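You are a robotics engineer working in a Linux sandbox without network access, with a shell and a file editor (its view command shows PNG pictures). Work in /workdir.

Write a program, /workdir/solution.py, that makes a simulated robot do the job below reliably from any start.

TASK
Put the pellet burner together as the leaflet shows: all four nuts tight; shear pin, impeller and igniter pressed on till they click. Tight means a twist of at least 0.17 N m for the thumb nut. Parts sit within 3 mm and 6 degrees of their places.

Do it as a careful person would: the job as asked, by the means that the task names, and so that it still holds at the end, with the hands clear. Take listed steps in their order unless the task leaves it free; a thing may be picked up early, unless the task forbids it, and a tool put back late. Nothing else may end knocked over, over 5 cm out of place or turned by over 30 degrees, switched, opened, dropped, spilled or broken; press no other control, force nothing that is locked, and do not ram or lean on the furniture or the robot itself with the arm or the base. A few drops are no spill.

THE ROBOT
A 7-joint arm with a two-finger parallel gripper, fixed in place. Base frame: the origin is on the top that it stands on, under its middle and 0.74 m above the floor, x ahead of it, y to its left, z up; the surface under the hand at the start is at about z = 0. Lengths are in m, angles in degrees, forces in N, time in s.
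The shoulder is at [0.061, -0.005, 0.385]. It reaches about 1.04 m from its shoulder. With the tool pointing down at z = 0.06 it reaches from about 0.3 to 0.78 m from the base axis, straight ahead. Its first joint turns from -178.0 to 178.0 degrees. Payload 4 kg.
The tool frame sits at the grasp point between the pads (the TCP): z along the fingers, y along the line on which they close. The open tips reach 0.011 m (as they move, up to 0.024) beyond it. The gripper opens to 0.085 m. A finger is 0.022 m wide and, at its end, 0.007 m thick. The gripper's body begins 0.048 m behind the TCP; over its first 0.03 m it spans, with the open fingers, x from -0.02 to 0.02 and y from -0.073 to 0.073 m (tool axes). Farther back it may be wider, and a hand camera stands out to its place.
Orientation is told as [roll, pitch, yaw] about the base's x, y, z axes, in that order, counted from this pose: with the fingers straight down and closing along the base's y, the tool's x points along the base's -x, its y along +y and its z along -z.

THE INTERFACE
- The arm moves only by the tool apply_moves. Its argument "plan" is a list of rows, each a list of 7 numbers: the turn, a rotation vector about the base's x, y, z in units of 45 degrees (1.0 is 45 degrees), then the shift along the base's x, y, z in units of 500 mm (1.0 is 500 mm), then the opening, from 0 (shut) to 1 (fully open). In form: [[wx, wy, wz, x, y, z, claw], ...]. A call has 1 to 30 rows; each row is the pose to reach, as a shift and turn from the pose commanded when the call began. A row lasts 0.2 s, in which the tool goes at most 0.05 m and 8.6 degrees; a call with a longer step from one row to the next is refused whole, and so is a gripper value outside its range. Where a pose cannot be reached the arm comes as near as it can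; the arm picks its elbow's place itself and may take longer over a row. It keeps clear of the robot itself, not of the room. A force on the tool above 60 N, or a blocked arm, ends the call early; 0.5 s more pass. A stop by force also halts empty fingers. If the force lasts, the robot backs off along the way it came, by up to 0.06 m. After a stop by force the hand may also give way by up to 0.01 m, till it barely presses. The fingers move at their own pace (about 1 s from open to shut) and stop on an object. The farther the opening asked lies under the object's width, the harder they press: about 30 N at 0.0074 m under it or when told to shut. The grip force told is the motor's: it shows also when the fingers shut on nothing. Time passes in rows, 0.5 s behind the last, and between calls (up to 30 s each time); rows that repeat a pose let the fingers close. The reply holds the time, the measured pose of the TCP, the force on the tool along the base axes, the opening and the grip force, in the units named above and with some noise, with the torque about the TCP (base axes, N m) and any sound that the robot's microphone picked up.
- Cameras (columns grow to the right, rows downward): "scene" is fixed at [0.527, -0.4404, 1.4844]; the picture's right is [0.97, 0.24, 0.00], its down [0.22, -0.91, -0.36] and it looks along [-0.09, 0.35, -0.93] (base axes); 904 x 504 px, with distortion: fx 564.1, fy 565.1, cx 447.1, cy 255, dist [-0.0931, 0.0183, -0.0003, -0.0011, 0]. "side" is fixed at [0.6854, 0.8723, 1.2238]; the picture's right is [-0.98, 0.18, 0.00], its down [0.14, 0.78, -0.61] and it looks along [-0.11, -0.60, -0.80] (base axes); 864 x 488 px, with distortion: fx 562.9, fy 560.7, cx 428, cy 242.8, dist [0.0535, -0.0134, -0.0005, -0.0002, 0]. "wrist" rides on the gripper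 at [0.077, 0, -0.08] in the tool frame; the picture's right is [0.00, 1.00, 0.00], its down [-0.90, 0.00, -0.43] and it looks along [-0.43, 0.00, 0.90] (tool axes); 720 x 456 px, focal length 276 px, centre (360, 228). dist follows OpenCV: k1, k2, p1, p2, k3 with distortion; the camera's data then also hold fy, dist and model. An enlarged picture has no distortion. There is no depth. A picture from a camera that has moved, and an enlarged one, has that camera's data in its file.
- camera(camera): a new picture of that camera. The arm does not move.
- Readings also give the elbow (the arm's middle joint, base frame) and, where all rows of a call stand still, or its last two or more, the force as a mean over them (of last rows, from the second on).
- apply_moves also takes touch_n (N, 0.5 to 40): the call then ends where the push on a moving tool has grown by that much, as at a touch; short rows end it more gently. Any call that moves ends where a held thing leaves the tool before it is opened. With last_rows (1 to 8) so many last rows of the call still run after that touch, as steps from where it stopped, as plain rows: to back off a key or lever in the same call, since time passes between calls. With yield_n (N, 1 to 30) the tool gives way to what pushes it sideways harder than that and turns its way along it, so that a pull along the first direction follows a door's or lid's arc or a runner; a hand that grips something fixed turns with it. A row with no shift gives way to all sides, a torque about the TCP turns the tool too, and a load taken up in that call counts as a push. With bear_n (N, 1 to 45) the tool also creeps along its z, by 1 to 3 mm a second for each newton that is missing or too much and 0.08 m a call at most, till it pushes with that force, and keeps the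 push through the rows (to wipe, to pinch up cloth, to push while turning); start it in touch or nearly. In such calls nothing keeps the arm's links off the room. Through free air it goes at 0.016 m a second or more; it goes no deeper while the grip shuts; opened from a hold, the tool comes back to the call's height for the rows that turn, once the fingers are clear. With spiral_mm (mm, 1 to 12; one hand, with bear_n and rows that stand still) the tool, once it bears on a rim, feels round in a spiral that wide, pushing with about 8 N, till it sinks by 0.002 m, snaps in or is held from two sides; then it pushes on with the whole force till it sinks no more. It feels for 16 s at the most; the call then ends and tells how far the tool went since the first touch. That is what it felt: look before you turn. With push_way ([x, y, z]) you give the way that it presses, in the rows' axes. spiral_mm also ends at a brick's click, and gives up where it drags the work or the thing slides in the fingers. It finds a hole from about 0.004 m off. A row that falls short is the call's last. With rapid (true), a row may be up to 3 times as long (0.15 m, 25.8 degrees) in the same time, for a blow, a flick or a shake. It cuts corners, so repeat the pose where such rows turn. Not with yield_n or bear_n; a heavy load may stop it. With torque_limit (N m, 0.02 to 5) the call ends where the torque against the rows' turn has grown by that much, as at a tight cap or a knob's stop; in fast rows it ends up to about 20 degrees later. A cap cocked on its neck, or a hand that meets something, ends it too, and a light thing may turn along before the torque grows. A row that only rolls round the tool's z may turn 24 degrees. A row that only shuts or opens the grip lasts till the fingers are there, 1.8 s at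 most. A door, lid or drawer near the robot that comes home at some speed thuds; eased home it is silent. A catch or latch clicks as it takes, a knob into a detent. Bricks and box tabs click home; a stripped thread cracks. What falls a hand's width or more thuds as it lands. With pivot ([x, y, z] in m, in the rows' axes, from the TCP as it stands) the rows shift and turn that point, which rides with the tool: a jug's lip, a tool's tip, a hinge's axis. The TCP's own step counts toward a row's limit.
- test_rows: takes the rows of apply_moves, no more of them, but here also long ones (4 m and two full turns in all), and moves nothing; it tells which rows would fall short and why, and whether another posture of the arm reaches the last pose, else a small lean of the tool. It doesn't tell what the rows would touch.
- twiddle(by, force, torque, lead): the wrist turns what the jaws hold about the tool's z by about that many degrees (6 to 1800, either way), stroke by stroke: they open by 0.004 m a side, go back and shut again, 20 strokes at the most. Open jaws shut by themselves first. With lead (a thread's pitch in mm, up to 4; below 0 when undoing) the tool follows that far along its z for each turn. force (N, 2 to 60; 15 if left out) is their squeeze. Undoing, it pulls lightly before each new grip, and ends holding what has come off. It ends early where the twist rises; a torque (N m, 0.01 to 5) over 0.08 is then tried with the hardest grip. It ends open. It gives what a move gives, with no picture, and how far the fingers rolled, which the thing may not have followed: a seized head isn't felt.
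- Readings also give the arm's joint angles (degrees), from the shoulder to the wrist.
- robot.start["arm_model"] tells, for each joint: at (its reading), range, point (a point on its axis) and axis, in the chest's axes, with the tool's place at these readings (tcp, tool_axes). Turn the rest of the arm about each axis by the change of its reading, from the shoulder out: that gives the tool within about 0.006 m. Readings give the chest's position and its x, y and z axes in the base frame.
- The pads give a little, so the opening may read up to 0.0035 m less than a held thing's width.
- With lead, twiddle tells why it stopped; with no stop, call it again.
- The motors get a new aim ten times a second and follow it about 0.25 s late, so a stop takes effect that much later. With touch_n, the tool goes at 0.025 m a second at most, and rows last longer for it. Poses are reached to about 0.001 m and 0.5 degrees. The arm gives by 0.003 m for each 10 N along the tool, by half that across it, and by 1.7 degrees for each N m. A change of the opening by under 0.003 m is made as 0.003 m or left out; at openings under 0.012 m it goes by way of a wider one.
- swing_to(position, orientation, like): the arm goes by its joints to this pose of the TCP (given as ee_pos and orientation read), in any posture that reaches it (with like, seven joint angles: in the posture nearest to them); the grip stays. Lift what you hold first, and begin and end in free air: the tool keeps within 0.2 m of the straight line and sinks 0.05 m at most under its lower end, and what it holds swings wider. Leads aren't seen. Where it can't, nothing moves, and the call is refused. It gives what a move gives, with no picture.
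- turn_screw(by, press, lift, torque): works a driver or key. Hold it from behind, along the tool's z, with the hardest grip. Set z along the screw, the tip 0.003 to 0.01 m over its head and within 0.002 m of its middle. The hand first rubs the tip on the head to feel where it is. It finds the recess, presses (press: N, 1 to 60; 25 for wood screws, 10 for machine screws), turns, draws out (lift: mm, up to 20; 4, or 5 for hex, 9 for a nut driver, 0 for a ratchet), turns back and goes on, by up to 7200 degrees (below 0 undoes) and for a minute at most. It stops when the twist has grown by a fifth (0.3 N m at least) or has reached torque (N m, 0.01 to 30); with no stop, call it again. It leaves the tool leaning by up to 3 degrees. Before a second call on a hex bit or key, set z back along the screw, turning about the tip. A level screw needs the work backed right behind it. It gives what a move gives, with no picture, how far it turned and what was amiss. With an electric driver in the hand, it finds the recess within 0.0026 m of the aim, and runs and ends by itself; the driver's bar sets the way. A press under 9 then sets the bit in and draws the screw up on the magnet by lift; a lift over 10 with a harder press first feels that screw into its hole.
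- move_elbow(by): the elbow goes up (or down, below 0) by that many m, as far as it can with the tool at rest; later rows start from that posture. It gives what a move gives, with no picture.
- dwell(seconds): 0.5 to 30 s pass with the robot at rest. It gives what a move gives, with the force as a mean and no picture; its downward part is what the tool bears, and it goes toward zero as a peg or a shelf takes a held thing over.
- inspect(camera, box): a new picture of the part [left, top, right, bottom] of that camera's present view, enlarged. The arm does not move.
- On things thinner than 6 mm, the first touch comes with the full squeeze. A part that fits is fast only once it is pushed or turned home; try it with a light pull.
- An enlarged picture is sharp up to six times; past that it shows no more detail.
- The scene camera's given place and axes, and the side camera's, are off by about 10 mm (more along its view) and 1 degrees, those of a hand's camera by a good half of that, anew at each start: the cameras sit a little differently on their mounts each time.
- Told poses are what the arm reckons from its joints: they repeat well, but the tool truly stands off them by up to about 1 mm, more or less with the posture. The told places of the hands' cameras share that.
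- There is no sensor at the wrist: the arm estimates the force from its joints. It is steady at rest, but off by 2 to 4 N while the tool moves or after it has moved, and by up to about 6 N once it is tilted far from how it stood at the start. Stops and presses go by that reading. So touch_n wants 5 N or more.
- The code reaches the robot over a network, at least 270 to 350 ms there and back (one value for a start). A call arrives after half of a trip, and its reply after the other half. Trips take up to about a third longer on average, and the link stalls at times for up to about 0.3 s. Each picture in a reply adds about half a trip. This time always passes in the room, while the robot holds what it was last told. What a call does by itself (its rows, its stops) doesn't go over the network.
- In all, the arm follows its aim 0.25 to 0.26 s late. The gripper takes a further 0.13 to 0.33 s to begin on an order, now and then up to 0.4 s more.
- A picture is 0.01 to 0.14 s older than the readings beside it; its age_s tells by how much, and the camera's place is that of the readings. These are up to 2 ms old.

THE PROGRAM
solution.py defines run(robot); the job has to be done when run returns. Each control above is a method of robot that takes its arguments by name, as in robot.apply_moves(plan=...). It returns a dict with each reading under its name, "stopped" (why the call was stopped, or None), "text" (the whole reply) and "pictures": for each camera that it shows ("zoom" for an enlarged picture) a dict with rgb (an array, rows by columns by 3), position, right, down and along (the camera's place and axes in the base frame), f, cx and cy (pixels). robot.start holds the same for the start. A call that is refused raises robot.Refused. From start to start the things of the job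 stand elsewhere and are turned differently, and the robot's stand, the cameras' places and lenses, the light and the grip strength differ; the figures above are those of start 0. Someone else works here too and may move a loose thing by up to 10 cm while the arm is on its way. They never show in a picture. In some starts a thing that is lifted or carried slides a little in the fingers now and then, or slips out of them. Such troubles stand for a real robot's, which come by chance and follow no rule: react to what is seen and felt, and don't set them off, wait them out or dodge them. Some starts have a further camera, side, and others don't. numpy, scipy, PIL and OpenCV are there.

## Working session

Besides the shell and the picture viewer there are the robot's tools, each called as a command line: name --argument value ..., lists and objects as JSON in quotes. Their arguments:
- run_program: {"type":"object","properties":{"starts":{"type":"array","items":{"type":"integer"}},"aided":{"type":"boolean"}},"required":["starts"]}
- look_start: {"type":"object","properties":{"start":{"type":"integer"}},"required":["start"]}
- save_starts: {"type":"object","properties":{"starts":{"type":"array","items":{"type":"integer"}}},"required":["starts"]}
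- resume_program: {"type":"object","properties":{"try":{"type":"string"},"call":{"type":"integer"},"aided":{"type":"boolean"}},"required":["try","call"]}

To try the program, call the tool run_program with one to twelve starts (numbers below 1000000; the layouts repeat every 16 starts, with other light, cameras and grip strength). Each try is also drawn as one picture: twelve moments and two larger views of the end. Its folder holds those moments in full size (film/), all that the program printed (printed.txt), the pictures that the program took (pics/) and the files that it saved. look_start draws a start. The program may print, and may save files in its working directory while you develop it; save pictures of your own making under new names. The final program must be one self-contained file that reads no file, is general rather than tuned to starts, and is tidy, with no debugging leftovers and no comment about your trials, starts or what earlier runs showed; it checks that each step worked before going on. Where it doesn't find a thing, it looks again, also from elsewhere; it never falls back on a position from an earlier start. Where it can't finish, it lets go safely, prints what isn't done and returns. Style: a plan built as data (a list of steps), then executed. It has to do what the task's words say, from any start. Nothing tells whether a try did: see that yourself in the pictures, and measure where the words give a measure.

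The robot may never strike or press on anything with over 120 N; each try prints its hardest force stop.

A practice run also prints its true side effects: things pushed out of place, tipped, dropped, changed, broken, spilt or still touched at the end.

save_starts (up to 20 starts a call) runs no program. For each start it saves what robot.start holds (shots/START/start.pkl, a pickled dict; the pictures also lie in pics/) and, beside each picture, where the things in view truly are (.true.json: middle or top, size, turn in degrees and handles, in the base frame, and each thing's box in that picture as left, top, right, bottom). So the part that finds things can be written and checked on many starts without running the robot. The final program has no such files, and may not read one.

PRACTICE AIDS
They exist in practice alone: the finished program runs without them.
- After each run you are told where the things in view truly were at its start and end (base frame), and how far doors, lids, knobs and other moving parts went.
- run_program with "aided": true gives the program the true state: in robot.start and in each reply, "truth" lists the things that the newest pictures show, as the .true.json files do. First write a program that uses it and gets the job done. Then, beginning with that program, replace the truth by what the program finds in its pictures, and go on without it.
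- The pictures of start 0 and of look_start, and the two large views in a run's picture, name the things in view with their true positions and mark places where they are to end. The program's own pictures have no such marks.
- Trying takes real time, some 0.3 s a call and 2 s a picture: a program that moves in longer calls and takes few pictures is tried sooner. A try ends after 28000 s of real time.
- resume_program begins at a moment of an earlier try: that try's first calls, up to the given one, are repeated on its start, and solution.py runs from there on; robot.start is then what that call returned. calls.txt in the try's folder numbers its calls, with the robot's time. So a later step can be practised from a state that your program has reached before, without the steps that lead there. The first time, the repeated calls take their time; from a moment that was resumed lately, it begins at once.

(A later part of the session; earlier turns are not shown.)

```bash
cd /workdir; cat src/i_fitter.py src/j_plan.py
```

```text
# ---------------------------------------------------------------- taking and fitting parts

TOUCH = 6.0                # N
PRESSES = (14, 24, 34)     # N, tried in turn on a part that has to click
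CLICKS = ('click', 'snap')
HOVER = 8.0                # mm between a carried part and its seat's entry while it is lined up
TIGHT = 0.3                # N m
PITCH = 1.0                # mm


@dataclass
class Release:
    """How a part is let go: its turn in the seat, how many mm above it, and the opening."""
    turn: np.ndarray
    drop: float
    opening: float


class Fitter:
    def __init__(self, hand, scout):
        self.hand, self.scout, self.bench = hand, scout, hand.bench

    # ---- choosing

    def seat(self, step):
        host = self.bench.named(step.host, fitted=True)[0].pose if step.host else self.bench.chassis
        return pose(host[:3, 3], yaw=yaw_of(host)) @ step.seat

    def release_for(self, thing, step, hold, known):
        """The cost of fitting a thing that is held so, and how to let go of it; known keeps what was worked out."""
        seat, best = self.seat(step), (np.inf, None)
        for drop, alike in itertools.product(step.drops, thing.kind.alike):
            tool, fall = shifted(seat, drop * MM * UP) @ alike @ hold.tool, 2 * drop / max(4, *step.drops)
            if fall < best[0] and -tool[2, 2] > STEEPEST:
                key = (tuple(np.round(tool[:3] * [300, 300, 300, 3000]).ravel()), hold.width)
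                if key not in known:
                    known[key] = set_cost(self.bench, thing, tool, hold.width)
                cost, opening = known[key]
                if cost + fall < best[0]:
                    best = (cost + fall, Release(alike, drop, opening))
        return best

    def choose(self, step):
        """The part for this step, a hold on it and the opening to come with.  If no hold lets it be fitted,
        the hold is one with which it can be laid down better."""
        known, things = {}, self.bench.named(step.part)

        def to_seat(option):
            later = self.release_for(option[0], step, option[1], known)[0]
            cost, opening = pick_cost(self.bench, *option) if np.isfinite(later) else (np.inf, None)
            return cost + later, opening

        def to_table(option):
            rest, tilt = best_rest(option[0].kind, option[1])
            cost, opening = (np.inf, None) if rest is None else pick_cost(self.bench, *option)
            return cost + (tilt / 5 + tool_tilt(rest @ option[1].tool) / 12 if opening else 0), opening

        best = None
        for rolled in (False, True):
            if best is None or best[0] > 5:
                options = [(hold.cost, (thing, hold)) for thing in things for hold in possible_holds(thing, rolled)]
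                best = cheapest(options, to_seat, best)
                best = cheapest([(cost + 6, option) for cost, option in options], to_table, best)
        if best is None:
            raise Trouble(f'there is no way to hold the {step.part}')
        return (*best[1], best[2])

    # ---- taking

    def reach_in(self, hover, tool):
        hand = self.hand
        hand.go([hover, between(hover, tool, 0.25)])
        if not hand.follow([tool], step=0.005, touch_n=TOUCH):
            hand.go([hover])
            self.scout.look_round(tool[:3, 3])
            raise Trouble('the fingers met something on their way')

    def fetch(self, step):
        hand = self.hand
        thing, hold, opening = self.choose(step)
        hand.travel(hover_over(thing, thing.pose @ hold.coming))
        hand.grip(opening)
        if self.scout.refit(thing, hand.look(thing.corners, 0.03), 12 * MM) < LIKELY:
            self.scout.find_again(thing)
            raise Trouble(f'the {step.part} was not where it had been')
        cost, opening = pick_cost(self.bench, thing, hold, 0.2 * MM)
        if not np.isfinite(cost):
            raise Trouble(f'the {step.part} needs another hold')
        if abs(opening - hand.opening) > MM:
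            hand.grip(opening)
        tool = thing.pose @ hold.coming
        hover = hover_over(thing, tool)
        self.reach_in(hover, tool)
        miss = (inverse(hand.tool) @ tool)[:3, 3] * [1, 0, 1]
        hand.load_width = hold.width
        hand.grip(0.0)
        if not hand.holds():
            hand.grip(opening)
            hand.go([hover])
            raise Trouble(f'the fingers did not close on the {step.part}')
        hand.load, hand.in_hand = thing, pose(miss) @ inverse(hold.tool)
        self.scout.in_stand.discard(step.part)
        if not hand.lift_off():
            raise Trouble(f'the {step.part} did not come up')
        self.gauge(hand.look(thing.corners, 0.015))

    def gauge(self, view):
        """Measures how the load lies in the fingers, where it may have slid."""
        hand, load = self.hand, self.hand.load
        model, axes, guess = load.kind.model, view.tool[:3, :3], view.tool @ hand.in_hand
        pads = apply(inverse(guess), view.tool[:3, 3] + 0.015 * axes[:, 2])
        shifts, slid = grid(0.012, 0, 0.012, step=MM) @ axes.T, guess
        for axis, angles in ((1, (5, 10, 16)), (0, (3, 6, 12, 18)), (2, (3, 6))):
            trials = []
            for angle in (0, *angles, *np.negative(angles)):
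                T = turned(slid, angle * axes[:, axis], apply(slid, pads))
                scores = scan(model, T, shifts, view, MM, model.radius / 25, ()) - 4 * np.linalg.norm(shifts, axis=1)
                trials.append((scores.max() - abs(angle) / 400, shifted(T, shifts[scores.argmax()])))
            slid = max(trials, key=lambda trial: trial[0])[1]
        fits = [refine(model, T, [view], stray, (2.5, 1.8, 1.2, 0.8, 0.6, 0.6), (), axes, pivot=pads)
                for T, stray in ((guess, spread(1, 0.5, 0.4, 0.7, 1.2, 1)), (slid, spread(4, 1, 4, 2, 6, 2)))]
        scores = [match(model, T, [view])[0] / load.kind.usual for T in fits]
        best = int(scores[1] > scores[0] + 0.08)
        if scores[best] < 0.4:
            raise Trouble(f'the {load.kind.name} is not seen in the fingers')
        hand.in_hand, load.pose = inverse(view.tool) @ fits[best], fits[best]

    # ---- setting down

    def height_over(self, seat):
        return (self.hand.load.pose[2, 3] - seat[2, 3]) / MM

    def lower(self, seat, height, touch=TOUCH, stride=0.003):
        """Lowers the load to that many mm over the seat, or until it bears; tells how high it then is."""
        hand = self.hand
        hand.follow([shifted(hand.aim, (height - self.height_over(seat)) * MM * UP)], step=stride, touch_n=touch)
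        if not hand.holds():
            raise Trouble(f'the {hand.load.kind.name} has left the fingers')
        return self.height_over(seat)

    def let_go(self, opening, back=0.02):
        hand, thing = self.hand, self.hand.load
        hand.load = None
        hand.grip(opening)
        hand.go([backed(hand.aim, back)], step=0.015)
        return thing

    def lay_aside(self):
        """Lays the load on a free place of the table, as nearly upright as its hold allows."""
        hand, load = self.hand, self.hand.load
        hold = Hold(None, inverse(hand.in_hand), hand.load_width)
        rest = best_rest(load.kind, hold)[0]
        place, opening = parking_place(self.bench, load, hold, load.pose if rest is None else rest)
        hand.travel(shifted(place, 0.025 * UP) @ hold.tool)
        self.lower(place, -4)
        self.let_go(opening, 0.045)
        if self.scout.refit(load, hand.look(load.corners, 0.02), 12 * MM) < LIKELY:
            self.scout.find_again(load)

    def free_hand(self):
        """Gets rid of what the hand still holds, or finds what it has lost."""
        hand = self.hand
        if hand.load and hand.holds() and hand.lift_off():
            self.lay_aside()
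        elif hand.load:
            self.scout.find_again(self.let_go(min(hand.load_width + 0.01, FULL_OPENING), 0.04))

    def sight_seat(self, step, views):
        """Measures the chassis and the step's host from here."""
        bench = self.bench
        others = [thing.body for thing in bench.things]
        bench.place_chassis(refine(CHASSIS, bench.chassis, views, spread(2, 2, 1, 0.02, 0.02, 0.3), (3, 2, 1.2, 0.8, 0.8), others))
        for host in bench.named(step.host, fitted=True):
            host.pose = refine(*host.body, views, spread(0.7, 0.7, 0.2, 0.1, 0.1, 1), (2, 1.2, 0.8, 0.6), bench.bodies([host]))

    def line_up(self, step):
        """Brings the load over its seat; gives its pose there, and how to let go of it."""
        hand, load = self.hand, self.hand.load
        for _ in range(4):
            release = self.release_for(load, step, Hold(None, inverse(hand.in_hand), hand.load_width), {})[1]
            if release is None:
                raise Trouble(f'the {step.part} cannot be fitted as it is held')
            above = at_mm(0, 0, step.entry + HOVER) @ release.turn
            hand.travel(self.seat(step) @ above @ inverse(hand.in_hand), touch_n=TOUCH + 3)
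            close = hand.look(np.vstack([load.corners, load.corners - HOVER * MM * UP]), 0.008)
            self.gauge(close)
            self.sight_seat(step, [close, hand.look()])
            wanted = self.seat(step) @ above
            if apart(wanted, load.pose) < 2.5 * MM and angle_between(wanted, load.pose) < 2.5:
                return self.seat(step) @ release.turn, release
        raise Trouble(f'the {step.part} does not come into line')

    def enter(self, step):
        """Lines the load up and lowers it as far as it goes freely; on a rim it feels round for the way in."""
        hand = self.hand
        for attempt in range(4):
            seat, release = self.line_up(step)
            start = shifted(seat, (max(step.entry, release.drop) + 2.5) * MM * UP) @ inverse(hand.in_hand)
            hand.go([start])
            hand.settle(start)
            bottom, low_enough = release.drop or -2.5, release.drop + step.tight + 2
            if self.lower(seat, bottom) > low_enough and attempt and not step.part == 'auger':
                hand.send([hand.aim] * 2, bear_n=8, spiral_mm=3, push_way=[0, 0, -1])
                self.lower(seat, bottom)
            if self.height_over(seat) <= low_enough:
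                return seat, release
            hand.go([shifted(hand.aim, (step.entry + HOVER - self.height_over(seat)) * MM * UP)], step=0.01)
        raise Trouble(f'the {step.part} does not go in')

    def sits(self, thing, seat):
        """Whether a look from here shows a part that has been let go in its place."""
        model, thing.pose = thing.kind.model, seat
        view, others = self.hand.look(thing.corners, 0.008), self.bench.bodies([thing])
        lifts = np.arange(-2, 12, 0.7)[:, None] * MM * UP
        T = shifted(seat, lifts[(scan(model, seat, lifts, view, MM, model.radius / 25, others) - 8 * abs(lifts[:, 2])).argmax()])
        thing.pose = T = refine(model, T, [view], spread(0.7, 0.7, 1.5, 1, 1, 2), (2.5, 1.8, 1.2, 0.8, 0.8), others)
        thing.score = match(model, T, [view], others)[0] / thing.kind.usual
        return thing.score > 0.45 and apart(T, seat) < 2.8 * MM and angle_between(T, seat) < 5.5

    def check_seated(self, thing, seat):
        for attempt in range(3):
            if attempt:
                self.hand.travel(self.hand.viewpoint(seat[:3, 3], 0.22, attempt))
            if self.sits(thing, seat):
                level = turned(seat, turn_of(thing.pose @ inverse(seat)) * UP, seat[:3, 3])
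                thing.pose = shifted(level, (thing.pose - seat)[:3, 3] * [1, 1, 0])
                thing.seated = inverse(self.bench.chassis) @ thing.pose
                return
        raise Trouble(f'the {thing.kind.name} does not sit in its place')

    # ---- the plan's actions

    def set_down(self, step):
        seat, release = self.enter(step)
        self.check_seated(self.let_go(release.opening), seat)

    def press_on(self, step):
        hand = self.hand
        hand.told = ''
        seat, release = self.enter(step)
        for force in PRESSES:
            if not hand.was_told(*CLICKS):
                self.lower(seat, -3 - 0.35 * force, force, 0.0015)
        if not hand.was_told(*CLICKS):
            raise Trouble(f'the {step.part} does not click')
        self.check_seated(self.let_go(release.opening), seat)

    def screw_on(self, step):
        hand, kinematics = self.hand, self.hand.kinematics
        seat, release = self.enter(step)
        head = seat[:3, 3] + (self.height_over(seat) + 9.4) * MM * UP + tip_reach(hand.load_width) * UP
        nut = self.let_go(release.opening, 0.03)
        leans = (hand_pose(head, kinematics.bearing(head), -lean) for lean in np.arange(0, 8, 0.5))
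        tool = next(T for T in leans if kinematics.stretch(shifted(T, -step.tight * MM * UP)) > NEAREST)
        hand.go([backed(tool, 0.03)])
        self.reach_in(backed(tool, 0.03), tool)
        hand.told = ''
        for _ in range(6):
            hand.call('twiddle', by=1800, force=15, torque=TIGHT, lead=PITCH)
            if hand.stopped:
                break
        hand.opening = release.opening
        hand.go([backed(hand.aim, 0.02)])
        if not hand.was_told('torque asked'):
            raise Trouble('the nut does not come tight')
        self.check_seated(nut, seat)
# ---------------------------------------------------------------- the plan

@dataclass
class Step:
    part: str
    action: str             # a method of Fitter
    seat: np.ndarray        # on the host, or else on the chassis
    entry: float            # mm over the seat at which the part first meets something
    host: str = None
    tight: float = 0.0      # mm over the seat down to which it goes freely
    drops: tuple = (0,)     # mm over the seat at which it may be let go


PLAN = [
    Step('fan', 'set_down', at_mm(*FAN_AT, 0), 46),
    Step('pot', 'set_down', at_mm(*POT_AT, -45), 45),
    Step('guard', 'set_down', at_mm(*FAN_AT, 25), 21),
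    *(Step('nut', 'screw_on', at_mm(*at, 33), 13, tight=7) for at in FAN_STUDS),
    *(Step('nut', 'screw_on', at_mm(*at, 3), 14.2, tight=7) for at in POT_STUDS),
    Step('bearing', 'set_down', at_mm(-63.7, AXIS, 0), 7),
    Step('motor', 'set_down', at_mm(-145.6, AXIS, 0), 16.1),
    Step('auger', 'set_down', at_mm(43, 0, 18.2), 17, 'motor', drops=(0, 4, 6, 8, 10, 12, 14)),
    Step('impeller', 'press_on', at_mm(0, 6, 62.3), 11.7, 'motor', tight=7),
    Step('pin', 'press_on', at_mm(0, 0, -12.2), 18.1, 'auger', tight=7),
    Step('cover', 'set_down', at_mm(12, AXIS, 0), 32),
    Step('igniter', 'press_on', at_mm(*IGNITER_AT, -48), 48, tight=15),
    Step('spreader', 'set_down', at_mm(0, 0, 50.8), 8.5, 'pot'),
    Step('funnel', 'set_down', at_mm(-34.2, 0, 39), 8, 'cover'),
]


ATTEMPTS = 8


def carry_out(fitter, step):
    for _ in range(ATTEMPTS):
        try:
            fitter.free_hand()
            if not fitter.bench.named(step.part):
                fitter.scout.survey(fallen=True)
            fitter.fetch(step)
            return getattr(fitter, step.action)(step)
        except Trouble as trouble:
            print(f'{step.part}: {trouble}')
    raise Trouble(f'the {step.part} could not be fitted')


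def withdraw(hand, fitter):
    """Lays down what is held and takes the hand up and clear."""
    with contextlib.suppress(Trouble):
        if hand.load and hand.holds():
            fitter.free_hand()
    with contextlib.suppress(Trouble):
        if hand.load:
            fitter.let_go(min(hand.load_width + 0.01, FULL_OPENING))
        hand.go([raised(hand.aim, hand.aim[2, 3] + 0.06), hand.kinematics.within_reach(raised(hand.aim, 0.3))])


def run(robot):
    hand = Hand(robot)
    scout, fitter, left = Scout(hand), None, list(PLAN)
    try:
        scout.set_up()
        scout.survey()
        fitter = Fitter(hand, scout)
        while left:
            carry_out(fitter, left[0])
            left.pop(0)
        print('The burner is put together.')
    except Trouble as trouble:
        print(f'Stopped, as {trouble}. Not fitted: {", ".join(step.part for step in left)}.')
    withdraw(hand, fitter)
```

```bash
cd /workdir; cat src/a_head.py src/b_shapes.py src/c_parts.py src/c_z.py
```

```text
"""Assembles the pellet burner as its leaflet shows.

Every part is found by fitting an edge model to wrist-camera pictures, picked up, measured again in the
fingers, lined up with its seat and set down by touch.  Lengths are in m (models in mm), angles in degrees.
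"""
import contextlib
import functools
import itertools
from dataclasses import dataclass

import cv2
import numpy as np
from scipy.optimize import least_squares
from scipy.spatial import ConvexHull
from scipy.spatial.transform import Rotation

MM = 0.001
UP = np.array([0.0, 0.0, 1.0])


# ---------------------------------------------------------------- poses

def unit(v):
    v = np.asarray(v, float)
    return v / np.maximum(np.linalg.norm(v, axis=-1, keepdims=True), 1e-12)


def turn(vector):
    """Rotation matrix of a rotation vector in degrees."""
    return cv2.Rodrigues(np.radians(np.asarray(vector, float)))[0]


def turn_of(matrix):
    """Rotation vector in degrees of a rotation matrix (or of a pose)."""
    return Rotation.from_matrix(matrix[:3, :3]).as_rotvec(degrees=True)


def pose(place=(0, 0, 0), rotation=None, yaw=0.0):
    T = np.eye(4)
    T[:3, :3] = turn([0, 0, yaw]) if rotation is None else rotation
    T[:3, 3] = place
    return T


def inverse(T):
    return pose(-T[:3, :3].T @ T[:3, 3], T[:3, :3].T)


def apply(T, points):
    return np.asarray(points, float) @ T[:3, :3].T + T[:3, 3]


def shifted(T, by):
    return pose(T[:3, 3] + by, T[:3, :3])


def turned(T, vector, about):
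    return pose(about, turn(vector)) @ shifted(T, -about)


def yaw_of(T):
    return np.degrees(np.arctan2(T[1, 0], T[0, 0]))


def tilt_of(T):
    return np.degrees(np.arccos(np.clip(T[2, 2], -1, 1)))


def wrap(angle, period=360.0):
    return (angle + period / 2) % period - period / 2


def heading(angle):
    return np.array([np.cos(np.radians(angle)), np.sin(np.radians(angle)), 0.0])


def apart(A, B):
    """Distance between the origins of two poses."""
    return float(np.linalg.norm(A[:3, 3] - B[:3, 3]))


def angle_between(A, B):
    return float(np.linalg.norm(turn_of(B @ inverse(A))))


# ---------------------------------------------------------------- edge models

@dataclass
class Piece:
    """A convex solid (or, without planes, a line drawn on one).  An edge row holds both ends, the normals of
    both faces, and whether it shows only as an outline."""
    edges: np.ndarray
    planes: np.ndarray = None
    corners: np.ndarray = None
    colour: str = None

    def moved(self, T):
        R, t, e = T[:3, :3], T[:3, 3], self.edges
        edges = np.hstack([apply(T, e[:, 0:3]), apply(T, e[:, 3:6]), e[:, 6:9] @ R.T, e[:, 9:12] @ R.T, e[:, 12:]])
        if self.planes is None:
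            return Piece(edges)
        normals = self.planes[:, :3] @ R.T
        return Piece(edges, np.c_[normals, self.planes[:, 3] + normals @ t], apply(T, self.corners), self.colour)


def circle(r, x=0.0, y=0.0, n=24):
    a = np.arange(n) * 2 * np.pi / n
    return np.c_[x + r * np.cos(a), y + r * np.sin(a)]


def rect(x0, x1, y0, y1):
    return np.array([[x0, y0], [x1, y0], [x1, y1], [x0, y1]], float)


def square(half, x=0.0):
    return rect(x - half, x + half, -half, half)


def loft(foot, z0, top, z1, colour=None, show='fst'):
    """The solid between two outlines; show names the edges to use: foot, sides, top."""
    n = len(foot)
    low, high = np.c_[foot, np.full(n, z0)] * MM, np.c_[top, np.full(n, z1)] * MM
    side = unit(np.cross(np.roll(low, -1, 0) - low, high - low))
    up, flag = np.tile(UP, (n, 1)), np.zeros((n, 1))
    rows = {'f': np.hstack([low, np.roll(low, -1, 0), side, -up, flag]),
            't': np.hstack([high, np.roll(high, -1, 0), side, up, flag]),
            's': np.hstack([low, high, side, np.roll(side, 1, 0), flag + (n > 4)])}
    planes = np.vstack([np.c_[side, (side * low).sum(1)], [0, 0, 1, z1 * MM], [0, 0, -1, -z0 * MM]])
    return Piece(np.vstack([rows[k] for k in show] or [np.zeros((0, 13))]), planes, np.vstack([low, high]), colour)


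def box(x0, x1, y0, y1, z0, z1, colour=None, show='fst'):
    return loft(rect(x0, x1, y0, y1), z0, rect(x0, x1, y0, y1), z1, colour, show)


def cylinder(r, z0, z1, x=0.0, y=0.0, colour=None, show='fst', n=24, top=None):
    return loft(circle(r, x, y, n), z0, circle(top or r, x, y, n), z1, colour, show)


def line(outline, z, facing=1.0):
    """A closed outline on a level face, such as the rim of a hole."""
    p = np.c_[outline, np.full(len(outline), z)] * MM
    up = np.tile(UP * facing, (len(p), 1))
    return Piece(np.hstack([p, np.roll(p, -1, 0), up, up, np.zeros((len(p), 1))]))


def dotted(starts, ends, gap):
    """Points at most gap apart along line segments."""
    counts = np.ceil(np.linalg.norm(ends - starts, axis=1) / gap).astype(int) + 1
    return np.vstack([np.linspace(a, b, n) for a, b, n in zip(starts, ends, counts)])


class Model:
    def __init__(self, pieces):
        self.pieces = pieces
        self.edges = np.vstack([p.edges for p in pieces])
        self.solids = [p for p in pieces if p.planes is not None]
        self.corners = np.vstack([p.corners for p in self.solids])
        self.low, self.high = self.corners.min(0), self.corners.max(0)
        self.middle = (self.low + self.high) / 2
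        self.radius = np.linalg.norm(self.corners - self.middle, axis=1).max()
        self.planes = np.vstack([p.planes for p in self.solids])
        self.first = np.cumsum([0] + [len(p.planes) for p in self.solids[:-1]])

    def wire(self):
        """Points along all edges."""
        lines = [self.edges[:, :6]]
        for low, high in (np.split(solid.corners, 2) for solid in self.solids):
            lines += [np.hstack(pair) for pair in ((low, high), (low, np.roll(low, 1, 0)), (high, np.roll(high, 1, 0)))]
        lines = np.vstack(lines)
        return np.unique(dotted(lines[:, :3], lines[:, 3:], max(3 * MM, self.radius / 70)).round(4), axis=0)

    def entry(self, eye, points, grow=0.0):
        """For each ray from eye and each solid: the share of the way to its point at which it enters, or inf."""
        normals = self.planes[:, :3]
        rate = (points - eye) @ normals.T
        rate[np.abs(rate) < 1e-12] = 1e-12
        share = (self.planes[:, 3] + grow - normals @ eye) / rate
        enter = np.maximum.reduceat(np.where(rate < 0, share, -np.inf), self.first, axis=1)
        leave = np.minimum.reduceat(np.where(rate > 0, share, np.inf), self.first, axis=1)
        return np.where((enter < leave) & (leave > 0), enter, np.inf)

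    def hides(self, eye, points, grow=-0.25 * MM):
        return self.entry(eye, points, grow).min(1) < 1

    def distance(self, points):
        """Roughly how far points lie outside the model; below 0 inside."""
        over = points @ self.planes[:, :3].T - self.planes[:, 3]
        return np.maximum.reduceat(over, self.first, axis=1).min(1)


# ---------------------------------------------------------------- the burner's parts (mm, origin under the middle)

DECK = 60.0      # height of the chassis' top, which is the origin of the chassis
AXIS = -17.5     # the auger's line on the chassis
FAN_AT, POT_AT, IGNITER_AT = (-20.0, 60.8), (112.3, AXIS), (158.7, 27.7)
FAN_STUDS = [(FAN_AT[0] + d, FAN_AT[1] + d) for d in (-24.6, 24.6)]
POT_STUDS = [(POT_AT[0], AXIS + d) for d in (62.4, -62.4)]
LYING = pose(rotation=turn([0, 90, 0]))


def stud(r, height, x, y, foot=0.0):
    neck = height - 0.6 * r
    return [cylinder(r, foot, neck, x, y, show='s', n=12), cylinder(r, neck, height, x, y, show='t', n=12, top=0.65 * r)]


def corner_holes(z):
    return [line(circle(3.5, x, y, 12), z) for x in (-24.6, 24.6) for y in (-24.6, 24.6)]


def chassis_model():
    pieces = [box(-180.3, 180.3, -97.9, 97.9, -DECK, 0, show='t'), line(circle(20.3, *FAN_AT, 20), 0),
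              line(circle(32.7, *POT_AT, 20), 0), line(circle(5.8, *IGNITER_AT, 20), 0),
              box(-52.1, 76.2, AXIS - 16.6, AXIS + 16.6, 0, 4.7, show='t'),
              box(-72.2, -55.3, AXIS - 17.1, AXIS + 17.1, 0, 7, show='t')]
    for side, fan, pot in zip((-1, 1), FAN_STUDS, POT_STUDS):
        def span(a, b):
            return sorted((AXIS + side * a, AXIS + side * b))
        pieces += stud(4, 16.1, -145.6, AXIS + side * 36.1) + stud(2.5, 46, *fan) + stud(2.5, 17.2, *pot)
        pieces += [box(-52.1, 76.2, *span(16.6, 20.6), 0, 17.4, show='s'),
                   loft(rect(-52.1, 76.2, *span(16.6, 20.6)), 17.4, rect(-52.1, 76.2, *span(16.6, 18.7)), 21.2,
                        show='t'),
                   box(-54.9, -51.4, *span(21, 26.5), 0, 8, show=''), box(75.4, 78.9, *span(21, 26.5), 0, 8, show='')]
        pieces += [box(x - 12, x + 12, *sorted((side * 97.9, side * 121)), -DECK, 7 - DECK, show='') for x in (-130, 130)]
    return Model(pieces)


def fan_model():
    return Model([box(-30, 30, -30, 30, 0, 25, 'dark'), line(circle(26.9, n=32), 25),
                  cylinder(9.8, 24, 25.2, colour='blue', show='t')] + corner_holes(25))


def guard_model():
    rings = [line(circle(r), 6.8) for r in (21.4, 18.8, 14.4, 11.7)]
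    return Model([box(-30, 30, -30, 30, 0, 6.8, 'blue', 'fs'), line(square(30), 8)] + rings + corner_holes(8))


def pot_model():
    return Model([cylinder(27.9, 0, 5, show='f', n=32, top=31.1), cylinder(31.1, 5, 59.3, 0, 0, 'dark', 'st', 32),
                  line(circle(28, n=32), 59.3), box(-12, 12, -74.2, 74.2, 45, 48, 'dark', 'ft')]
                 + [line(circle(3.6, 0, y, 12), 48) for y in (-62.3, 62.3)])


def nut_model():
    return Model([cylinder(6.6, 0, 11.8, colour='yellow', show='fs'), cylinder(12.6, 11.8, 23, colour='yellow', n=12),
                  line(circle(2.8, n=12), 23)])


def bearing_model():
    return Model([box(-5.9, 5.9, -15, 15, 0, 12, 'white'), box(-5.9, 5.9, -15, -6.9, 12, 27.6, 'white', 'st'),
                  box(-5.9, 5.9, 6.9, 15, 12, 27.6, 'white', 'st')])


def motor_model():
    return Model([box(-21.7, 21.7, -46, 46, 0, 4, 'grey', 't'), box(-21.4, 21.4, -24.7, 24.7, 4, 37.8, 'grey', 'st'),
                  box(-19.5, 19.5, -8, 22, 37.8, 58, 'grey', 'st'), box(-12.9, 12.9, -23.7, -8, 40, 54.7, 'orange', 't'),
                  cylinder(8, 58, 62.3, 0, 6, 'yellow'), *stud(2.5, 74, 0, 6, 62.3),
                  box(21.4, 56, -8.6, 8.6, 4, 11.3, 'grey', 'st'), box(21.4, 56, -8.6, -6.7, 11.3, 23.2, show='st'),
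                  box(21.4, 56, 6.7, 8.6, 11.3, 23.2, show='st'), line(circle(3.5, 43, 0, 12), 11.3),
                  line(circle(5, 0, -36.1, 12), 4), line(circle(5, 0, 36.1, 12), 4)])


def auger_model():
    """Its origin is the middle of the pin hole; it lies along x."""
    pieces = [box(-11.8, 15.4, -6, 6, -5.9, 5.9, 'grey'), cylinder(5.9, 15.4, 174.6, 0, 0, 'grey', 'st').moved(LYING),
              line(circle(3.4, n=12), 5.9), line(circle(3.4, n=12), -5.9, -1)]
    turns = np.linspace(0, 5, 101)
    out = np.c_[0 * turns, np.cos(2 * np.pi * turns), np.sin(2 * np.pi * turns)]
    for start in (51.9, 54.0):
        rim = (13.9 * out + np.outer(start + 24 * turns, [1, 0, 0])) * MM
        pieces.append(Piece(np.hstack([rim[:-1], rim[1:], out[:-1], out[1:], np.zeros((100, 1))])))
    return Model(pieces)


def impeller_model():
    blade = box(7, 26.2, -7.05, 7.05, -0.9, 0.9, 'white').moved(pose([0, 0, 4.8 * MM], turn([29.7, 0, 0])))
    return Model([cylinder(8, 0, 21.2, colour='white', show='st')] + [blade.moved(pose(yaw=60 * k)) for k in range(6)])


def pin_model():
    return Model([cylinder(2.6, 0, 18, show='fs', n=12), cylinder(8.85, 18, 30.5, colour='red')])


def igniter_model():
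    return Model([cylinder(4.5, 0, 48, show='fs', n=12), cylinder(8.6, 48, 72.5, colour='white', show='fs'),
                  cylinder(8.6, 72.5, 76.4, colour='white', top=5.1)])


def cover_model():
    return Model([box(-62.1, 62.1, -24.4, 24.4, 36.4, 39.3, 'red', 't'), box(-62.1, 62.1, -24.4, -21.5, 0, 39.2, 'red', 'fs'),
                  box(-62.1, 62.1, 21.5, 24.4, 0, 39.2, 'red', 'fs'), box(-50.1, -18.3, -15.9, 15.9, 39.3, 46.8, show='st'),
                  line(square(13.2, -34.2), 46.8)])


def spreader_model():
    return Model([cylinder(26.2, 0, 8.5, show='fs'), cylinder(31.2, 8.5, 11.6), cylinder(27.4, 31.8, 42.1, colour='steel', n=32),
                  cylinder(27, 42.1, 46, colour='steel', show='', top=8), cylinder(20, 11.6, 31.8, show='')])


def funnel_model():
    return Model([loft(square(10.8), 0, square(12.2), 9, show='f'), loft(square(14.2), 9, square(26), 32, show=''),
                  box(-26.1, 26.1, -26.1, 26.1, 32, 46.1, 'grey', 'ft'), line(square(24), 46.1)])


def block_model():
    return Model([box(-39.9, 39.9, -20.1, 20.1, 0, 56, 'wood')])


def rest_model():
    """The low wooden rest of the auger."""
    return Model([box(-85.5, 85.5, -22.5, 22.5, 0, 6, 'wood', 't'), box(-78.5, -56.5, -22.5, 22.5, 6, 14, 'wood', 't')])


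def mug_model():
    return Model([cylinder(38.5, 0, 94, colour='yellow'), line(circle(35), 94)])


def leaflet_model():
    sheet = box(-210, 210, 0, 299, -2, 0, show='t').moved(pose([0, 0, 6 * MM], turn([60, 0, 0])))
    return Model([sheet, box(-210, 210, 0, 190, 0, 6, show=''), box(-210, 210, 140, 190, 6, 235, show='')])


def base_model():
    """The robot's own foot, plate, column and mast."""
    return Model([cylinder(122, 0, 69), box(-127, 122, -131, 217, 69, 103), cylinder(55, 103, 430, 60, 0, n=12),
                  cylinder(52, 103, 120, -55, 168, n=12), cylinder(38, 120, 900, -55, 168, n=12)])


def room_model():
    """The table that the chassis is screwed to, and the wall behind it."""
    return Model([box(-650, 650, -425, 450, -DECK - 300, -DECK), box(-1200, 1200, 450, 900, -DECK, 1500)])


def at_mm(x, y, z):
    return pose(np.array([x, y, z]) * MM)


IN_STAND = {'igniter': at_mm(-20, 0, 8), 'pin': at_mm(20, 0, 38)}
CHASSIS, LEAFLET, BASE, ROOM = chassis_model(), leaflet_model(), base_model(), room_model()
MAST, MUG_HANDLE = Model([cylinder(58, 120, 1100, -55, 168, n=12)]), Model([cylinder(72, 15, 85, n=12)])


def hand_boxes(opening):
    """Boxes (x0, x1, y0, y1, z0, z1; mm in the tool frame) round the hand and wrist at this opening (m)."""
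    half, tip = opening / MM / 2, tip_reach(opening) / MM
    knuckle = 57 + 0.39 * half
    finger = [(-11, 11, half, half + 7.5, tip - 20, tip), (-11, 11, half, half + 13, tip - 38, tip - 20),
              (-14, 14, half + 3, half + 24, tip - 48, tip - 38), (-20, 20, half + 2, half + 31, tip - 62, tip - 48),
              (-20, 20, 0, knuckle, -95, min(tip - 62, -48))]
    mirrored = [(x0, x1, -y1, -y0, z0, z1) for x0, x1, y0, y1, z0, z1 in finger]
    body = [(-40, 40, -42, 42, -142, -68), (-47, 47, -47, 47, -355, -142), (30, 108, -24, 24, -122, -68),
            (-64, -30, -28, 28, -135, -68), (30, 88, -52, 52, -180, -135)]
    return np.array(finger + mirrored + body)


def tip_reach(opening):
    """How far the finger tips stand beyond the tool point at this opening."""
    return (np.sqrt(57.15 ** 2 - (opening / MM / 2 - 4.9) ** 2) - 32.4) * MM


@functools.cache
def finger_model(opening):
    return Model([box(*b, show='') for b in hand_boxes(opening)[[0, 1, 2, 3, 5, 6, 7, 8]]])


# ---------------------------------------------------------------- kinds of things and how to hold them

ANY_WAY, SQUARE, ALONG_X, ALONG_Y = tuple(range(0, 360, 10)), (0, 90, 180, 270), (0, 180), (90, 270)


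@dataclass
class Grip:
    """Pads that close to width along one of the headings, on centre, their tips depth below it (mm, part's frame)."""
    width: float
    centre: tuple
    depth: float
    headings: tuple
    cost: float = 0.0
    slides: tuple = (0,)           # other places for the pads along the faces
    roll: int = 18                 # how far the hand may come leaning over one finger
    lean: int = 180                # how far it may lean about the line between the pads
    span: float = 0.0              # how much of the part's length the pads have to cover
    frames: tuple = (np.eye(4),)   # the places on the part at which all this holds


def auger_grips():
    """By its square end, or across two flights wherever they are uppermost."""
    along_flight = tuple(pose([angle / 15 * MM, 0, 0], turn([angle, 0, 0])) for angle in range(-270, 90, 5))
    faces = (np.eye(4), pose(rotation=turn([90, 0, 0])))
    return (Grip(12, (19, 0, 0), 4, ALONG_Y, slides=(0, -3, 3, -6, 6), roll=6, span=20, frames=faces),
            Grip(26, (95, 0, 10.4), 3.6, (22, 202), 1, roll=6, lean=0, frames=along_flight))


@dataclass(eq=False)
class Kind:
    name: str
    model: Model
    colour: str
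    period: int            # the turn after which it looks and fits the same; 0 if it is round
    usual: float           # how well a clear picture of it matches
    balance: tuple = ()    # its centre of mass, in mm
    grips: tuple = ()
    count: int = 1
    rolls: bool = False    # whether it may lie rolled about its length, and fits upside down too

    def alike(self):
        """The turns with which it sits in its place as well."""
        yaws = ANY_WAY if self.period <= 60 else range(0, 360, self.period)
        return [pose(yaw=yaw) for yaw in yaws] + [pose(rotation=turn([180, 0, 0]))] * self.rolls

    def rests(self):
        """The poses in which it can lie on a level surface, from upright to upside down."""
        if not self.grips:
            return [np.eye(4)]
        if self.rolls:
            return [pose(-self.model.wire[:, 2].min() * UP, turn([roll, 0, 0])) for roll in (0, 30, -30, 60, -60, 90)]
        points, rests = self.model.wire, {}
        for normal in np.unique(ConvexHull(points).equations[:, :3].round(3), axis=0):
            tilt, side = np.degrees([np.arccos(np.clip(-normal[2], -1, 1)), np.arctan2(normal[1], normal[0])])
            T = pose(rotation=turn([0, tilt, 0])) @ pose(yaw=-side * (1 < tilt < 179))
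            lying, (x, y, _) = apply(T, points) / MM, apply(T, self.balance)
            foot = cv2.convexHull(np.float32(lying[lying[:, 2] < lying[:, 2].min() + 0.4, :2]))
            if cv2.pointPolygonTest(foot, (x, y), True) > -1 and cv2.arcLength(foot, True) > 20:
                T = T if self.period else pose(rotation=turn([0, tilt, 0]))
                key = round(tilt / 12), round(wrap(side + 1, self.period or 1) / 25) * (6 < tilt < 174)
                rests.setdefault(key, []).append((cv2.contourArea(foot), shifted(T, -lying[:, 2].min() * MM * UP)))
        return [max(rests[key], key=lambda rest: rest[0])[1] for key in sorted(rests)]


KINDS = {kind.name: kind for kind in (
    Kind('fan', fan_model(), 'dark', 90, 0.66, (0, 0, 12), (Grip(60, (0, 0, 16), 8, SQUARE, slides=(0, -17, 17)),)),
    Kind('pot', pot_model(), 'dark', 180, 0.8, (0, 0, 28), (Grip(62.2, (0, 0, 54.5), 6.5, ANY_WAY, roll=12),)),
    Kind('guard', guard_model(), 'blue', 90, 0.75, (0, 0, 4), (Grip(60, (0, 0, 5), 3, SQUARE, slides=(0, -21, 21), roll=0),)),
    Kind('nut', nut_model(), 'yellow', 0, 0.8, (0, 0, 14), (Grip(24.7, (0, 0, 17.4), 8, ANY_WAY),), count=4),
    Kind('bearing', bearing_model(), 'white', 180, 0.7, (0, 0, 12),
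         (Grip(11.8, (0, 0, 17), 7.5, ALONG_X, 0.3), Grip(30, (0, 0, 19), 8.5, ALONG_Y))),
    Kind('motor', motor_model(), 'grey', 360, 0.66, (2, 0, 25),
         (Grip(49.4, (0, 0, 29), 10, ALONG_Y), Grip(42.8, (0, 0, 32), 6.5, ALONG_X, 0.5))),
    Kind('auger', auger_model(), 'steel', 360, 0.48, (88, 0, 0), auger_grips(), rolls=True),
    Kind('impeller', impeller_model(), 'white', 60, 0.68, (0, 0, 8), (Grip(16, (0, 0, 16.5), 5.8, ANY_WAY, roll=6),)),
    Kind('pin', pin_model(), 'red', 0, 0.7, (0, 0, 19), (Grip(17.7, (0, 0, 25), 5.3, ANY_WAY, roll=6),)),
    Kind('igniter', igniter_model(), 'white', 0, 0.7, (0, 0, 47), (Grip(17.2, (0, 0, 62), 9, ANY_WAY, roll=6),)),
    Kind('cover', cover_model(), 'red', 360, 0.88, (0, 0, 27),
         (Grip(48.8, (0, 0, 30), 10, ALONG_Y, slides=(0, -15, 15, -30, 30, -45, 45)),
          Grip(31.8, (-34.2, 0, 44), 3.7, ALONG_X, 1.5, roll=6))),
    Kind('spreader', spreader_model(), 'steel', 0, 0.72, (0, 0, 22), (Grip(54.8, (0, 0, 37), 8, ANY_WAY, roll=12),)),
    Kind('funnel', funnel_model(), 'grey', 90, 0.8, (0, 0, 28), (Grip(52.2, (0, 0, 39), 8, SQUARE, slides=(0, -12, 12)),)),
    Kind('stand', block_model(), 'wood', 360, 0.8),
    Kind('rest', rest_model(), 'wood', 360, 0.6),
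    Kind('mug', mug_model(), 'yellow', 0, 0.7))}


def filled_stand(names):
    """The wooden stand as it looks with these parts in it."""
    heads = [piece.moved(IN_STAND[name]) for name in names for piece in KINDS[name].model.pieces[1:]]
    return Model(KINDS['stand'].model.pieces + heads)
```

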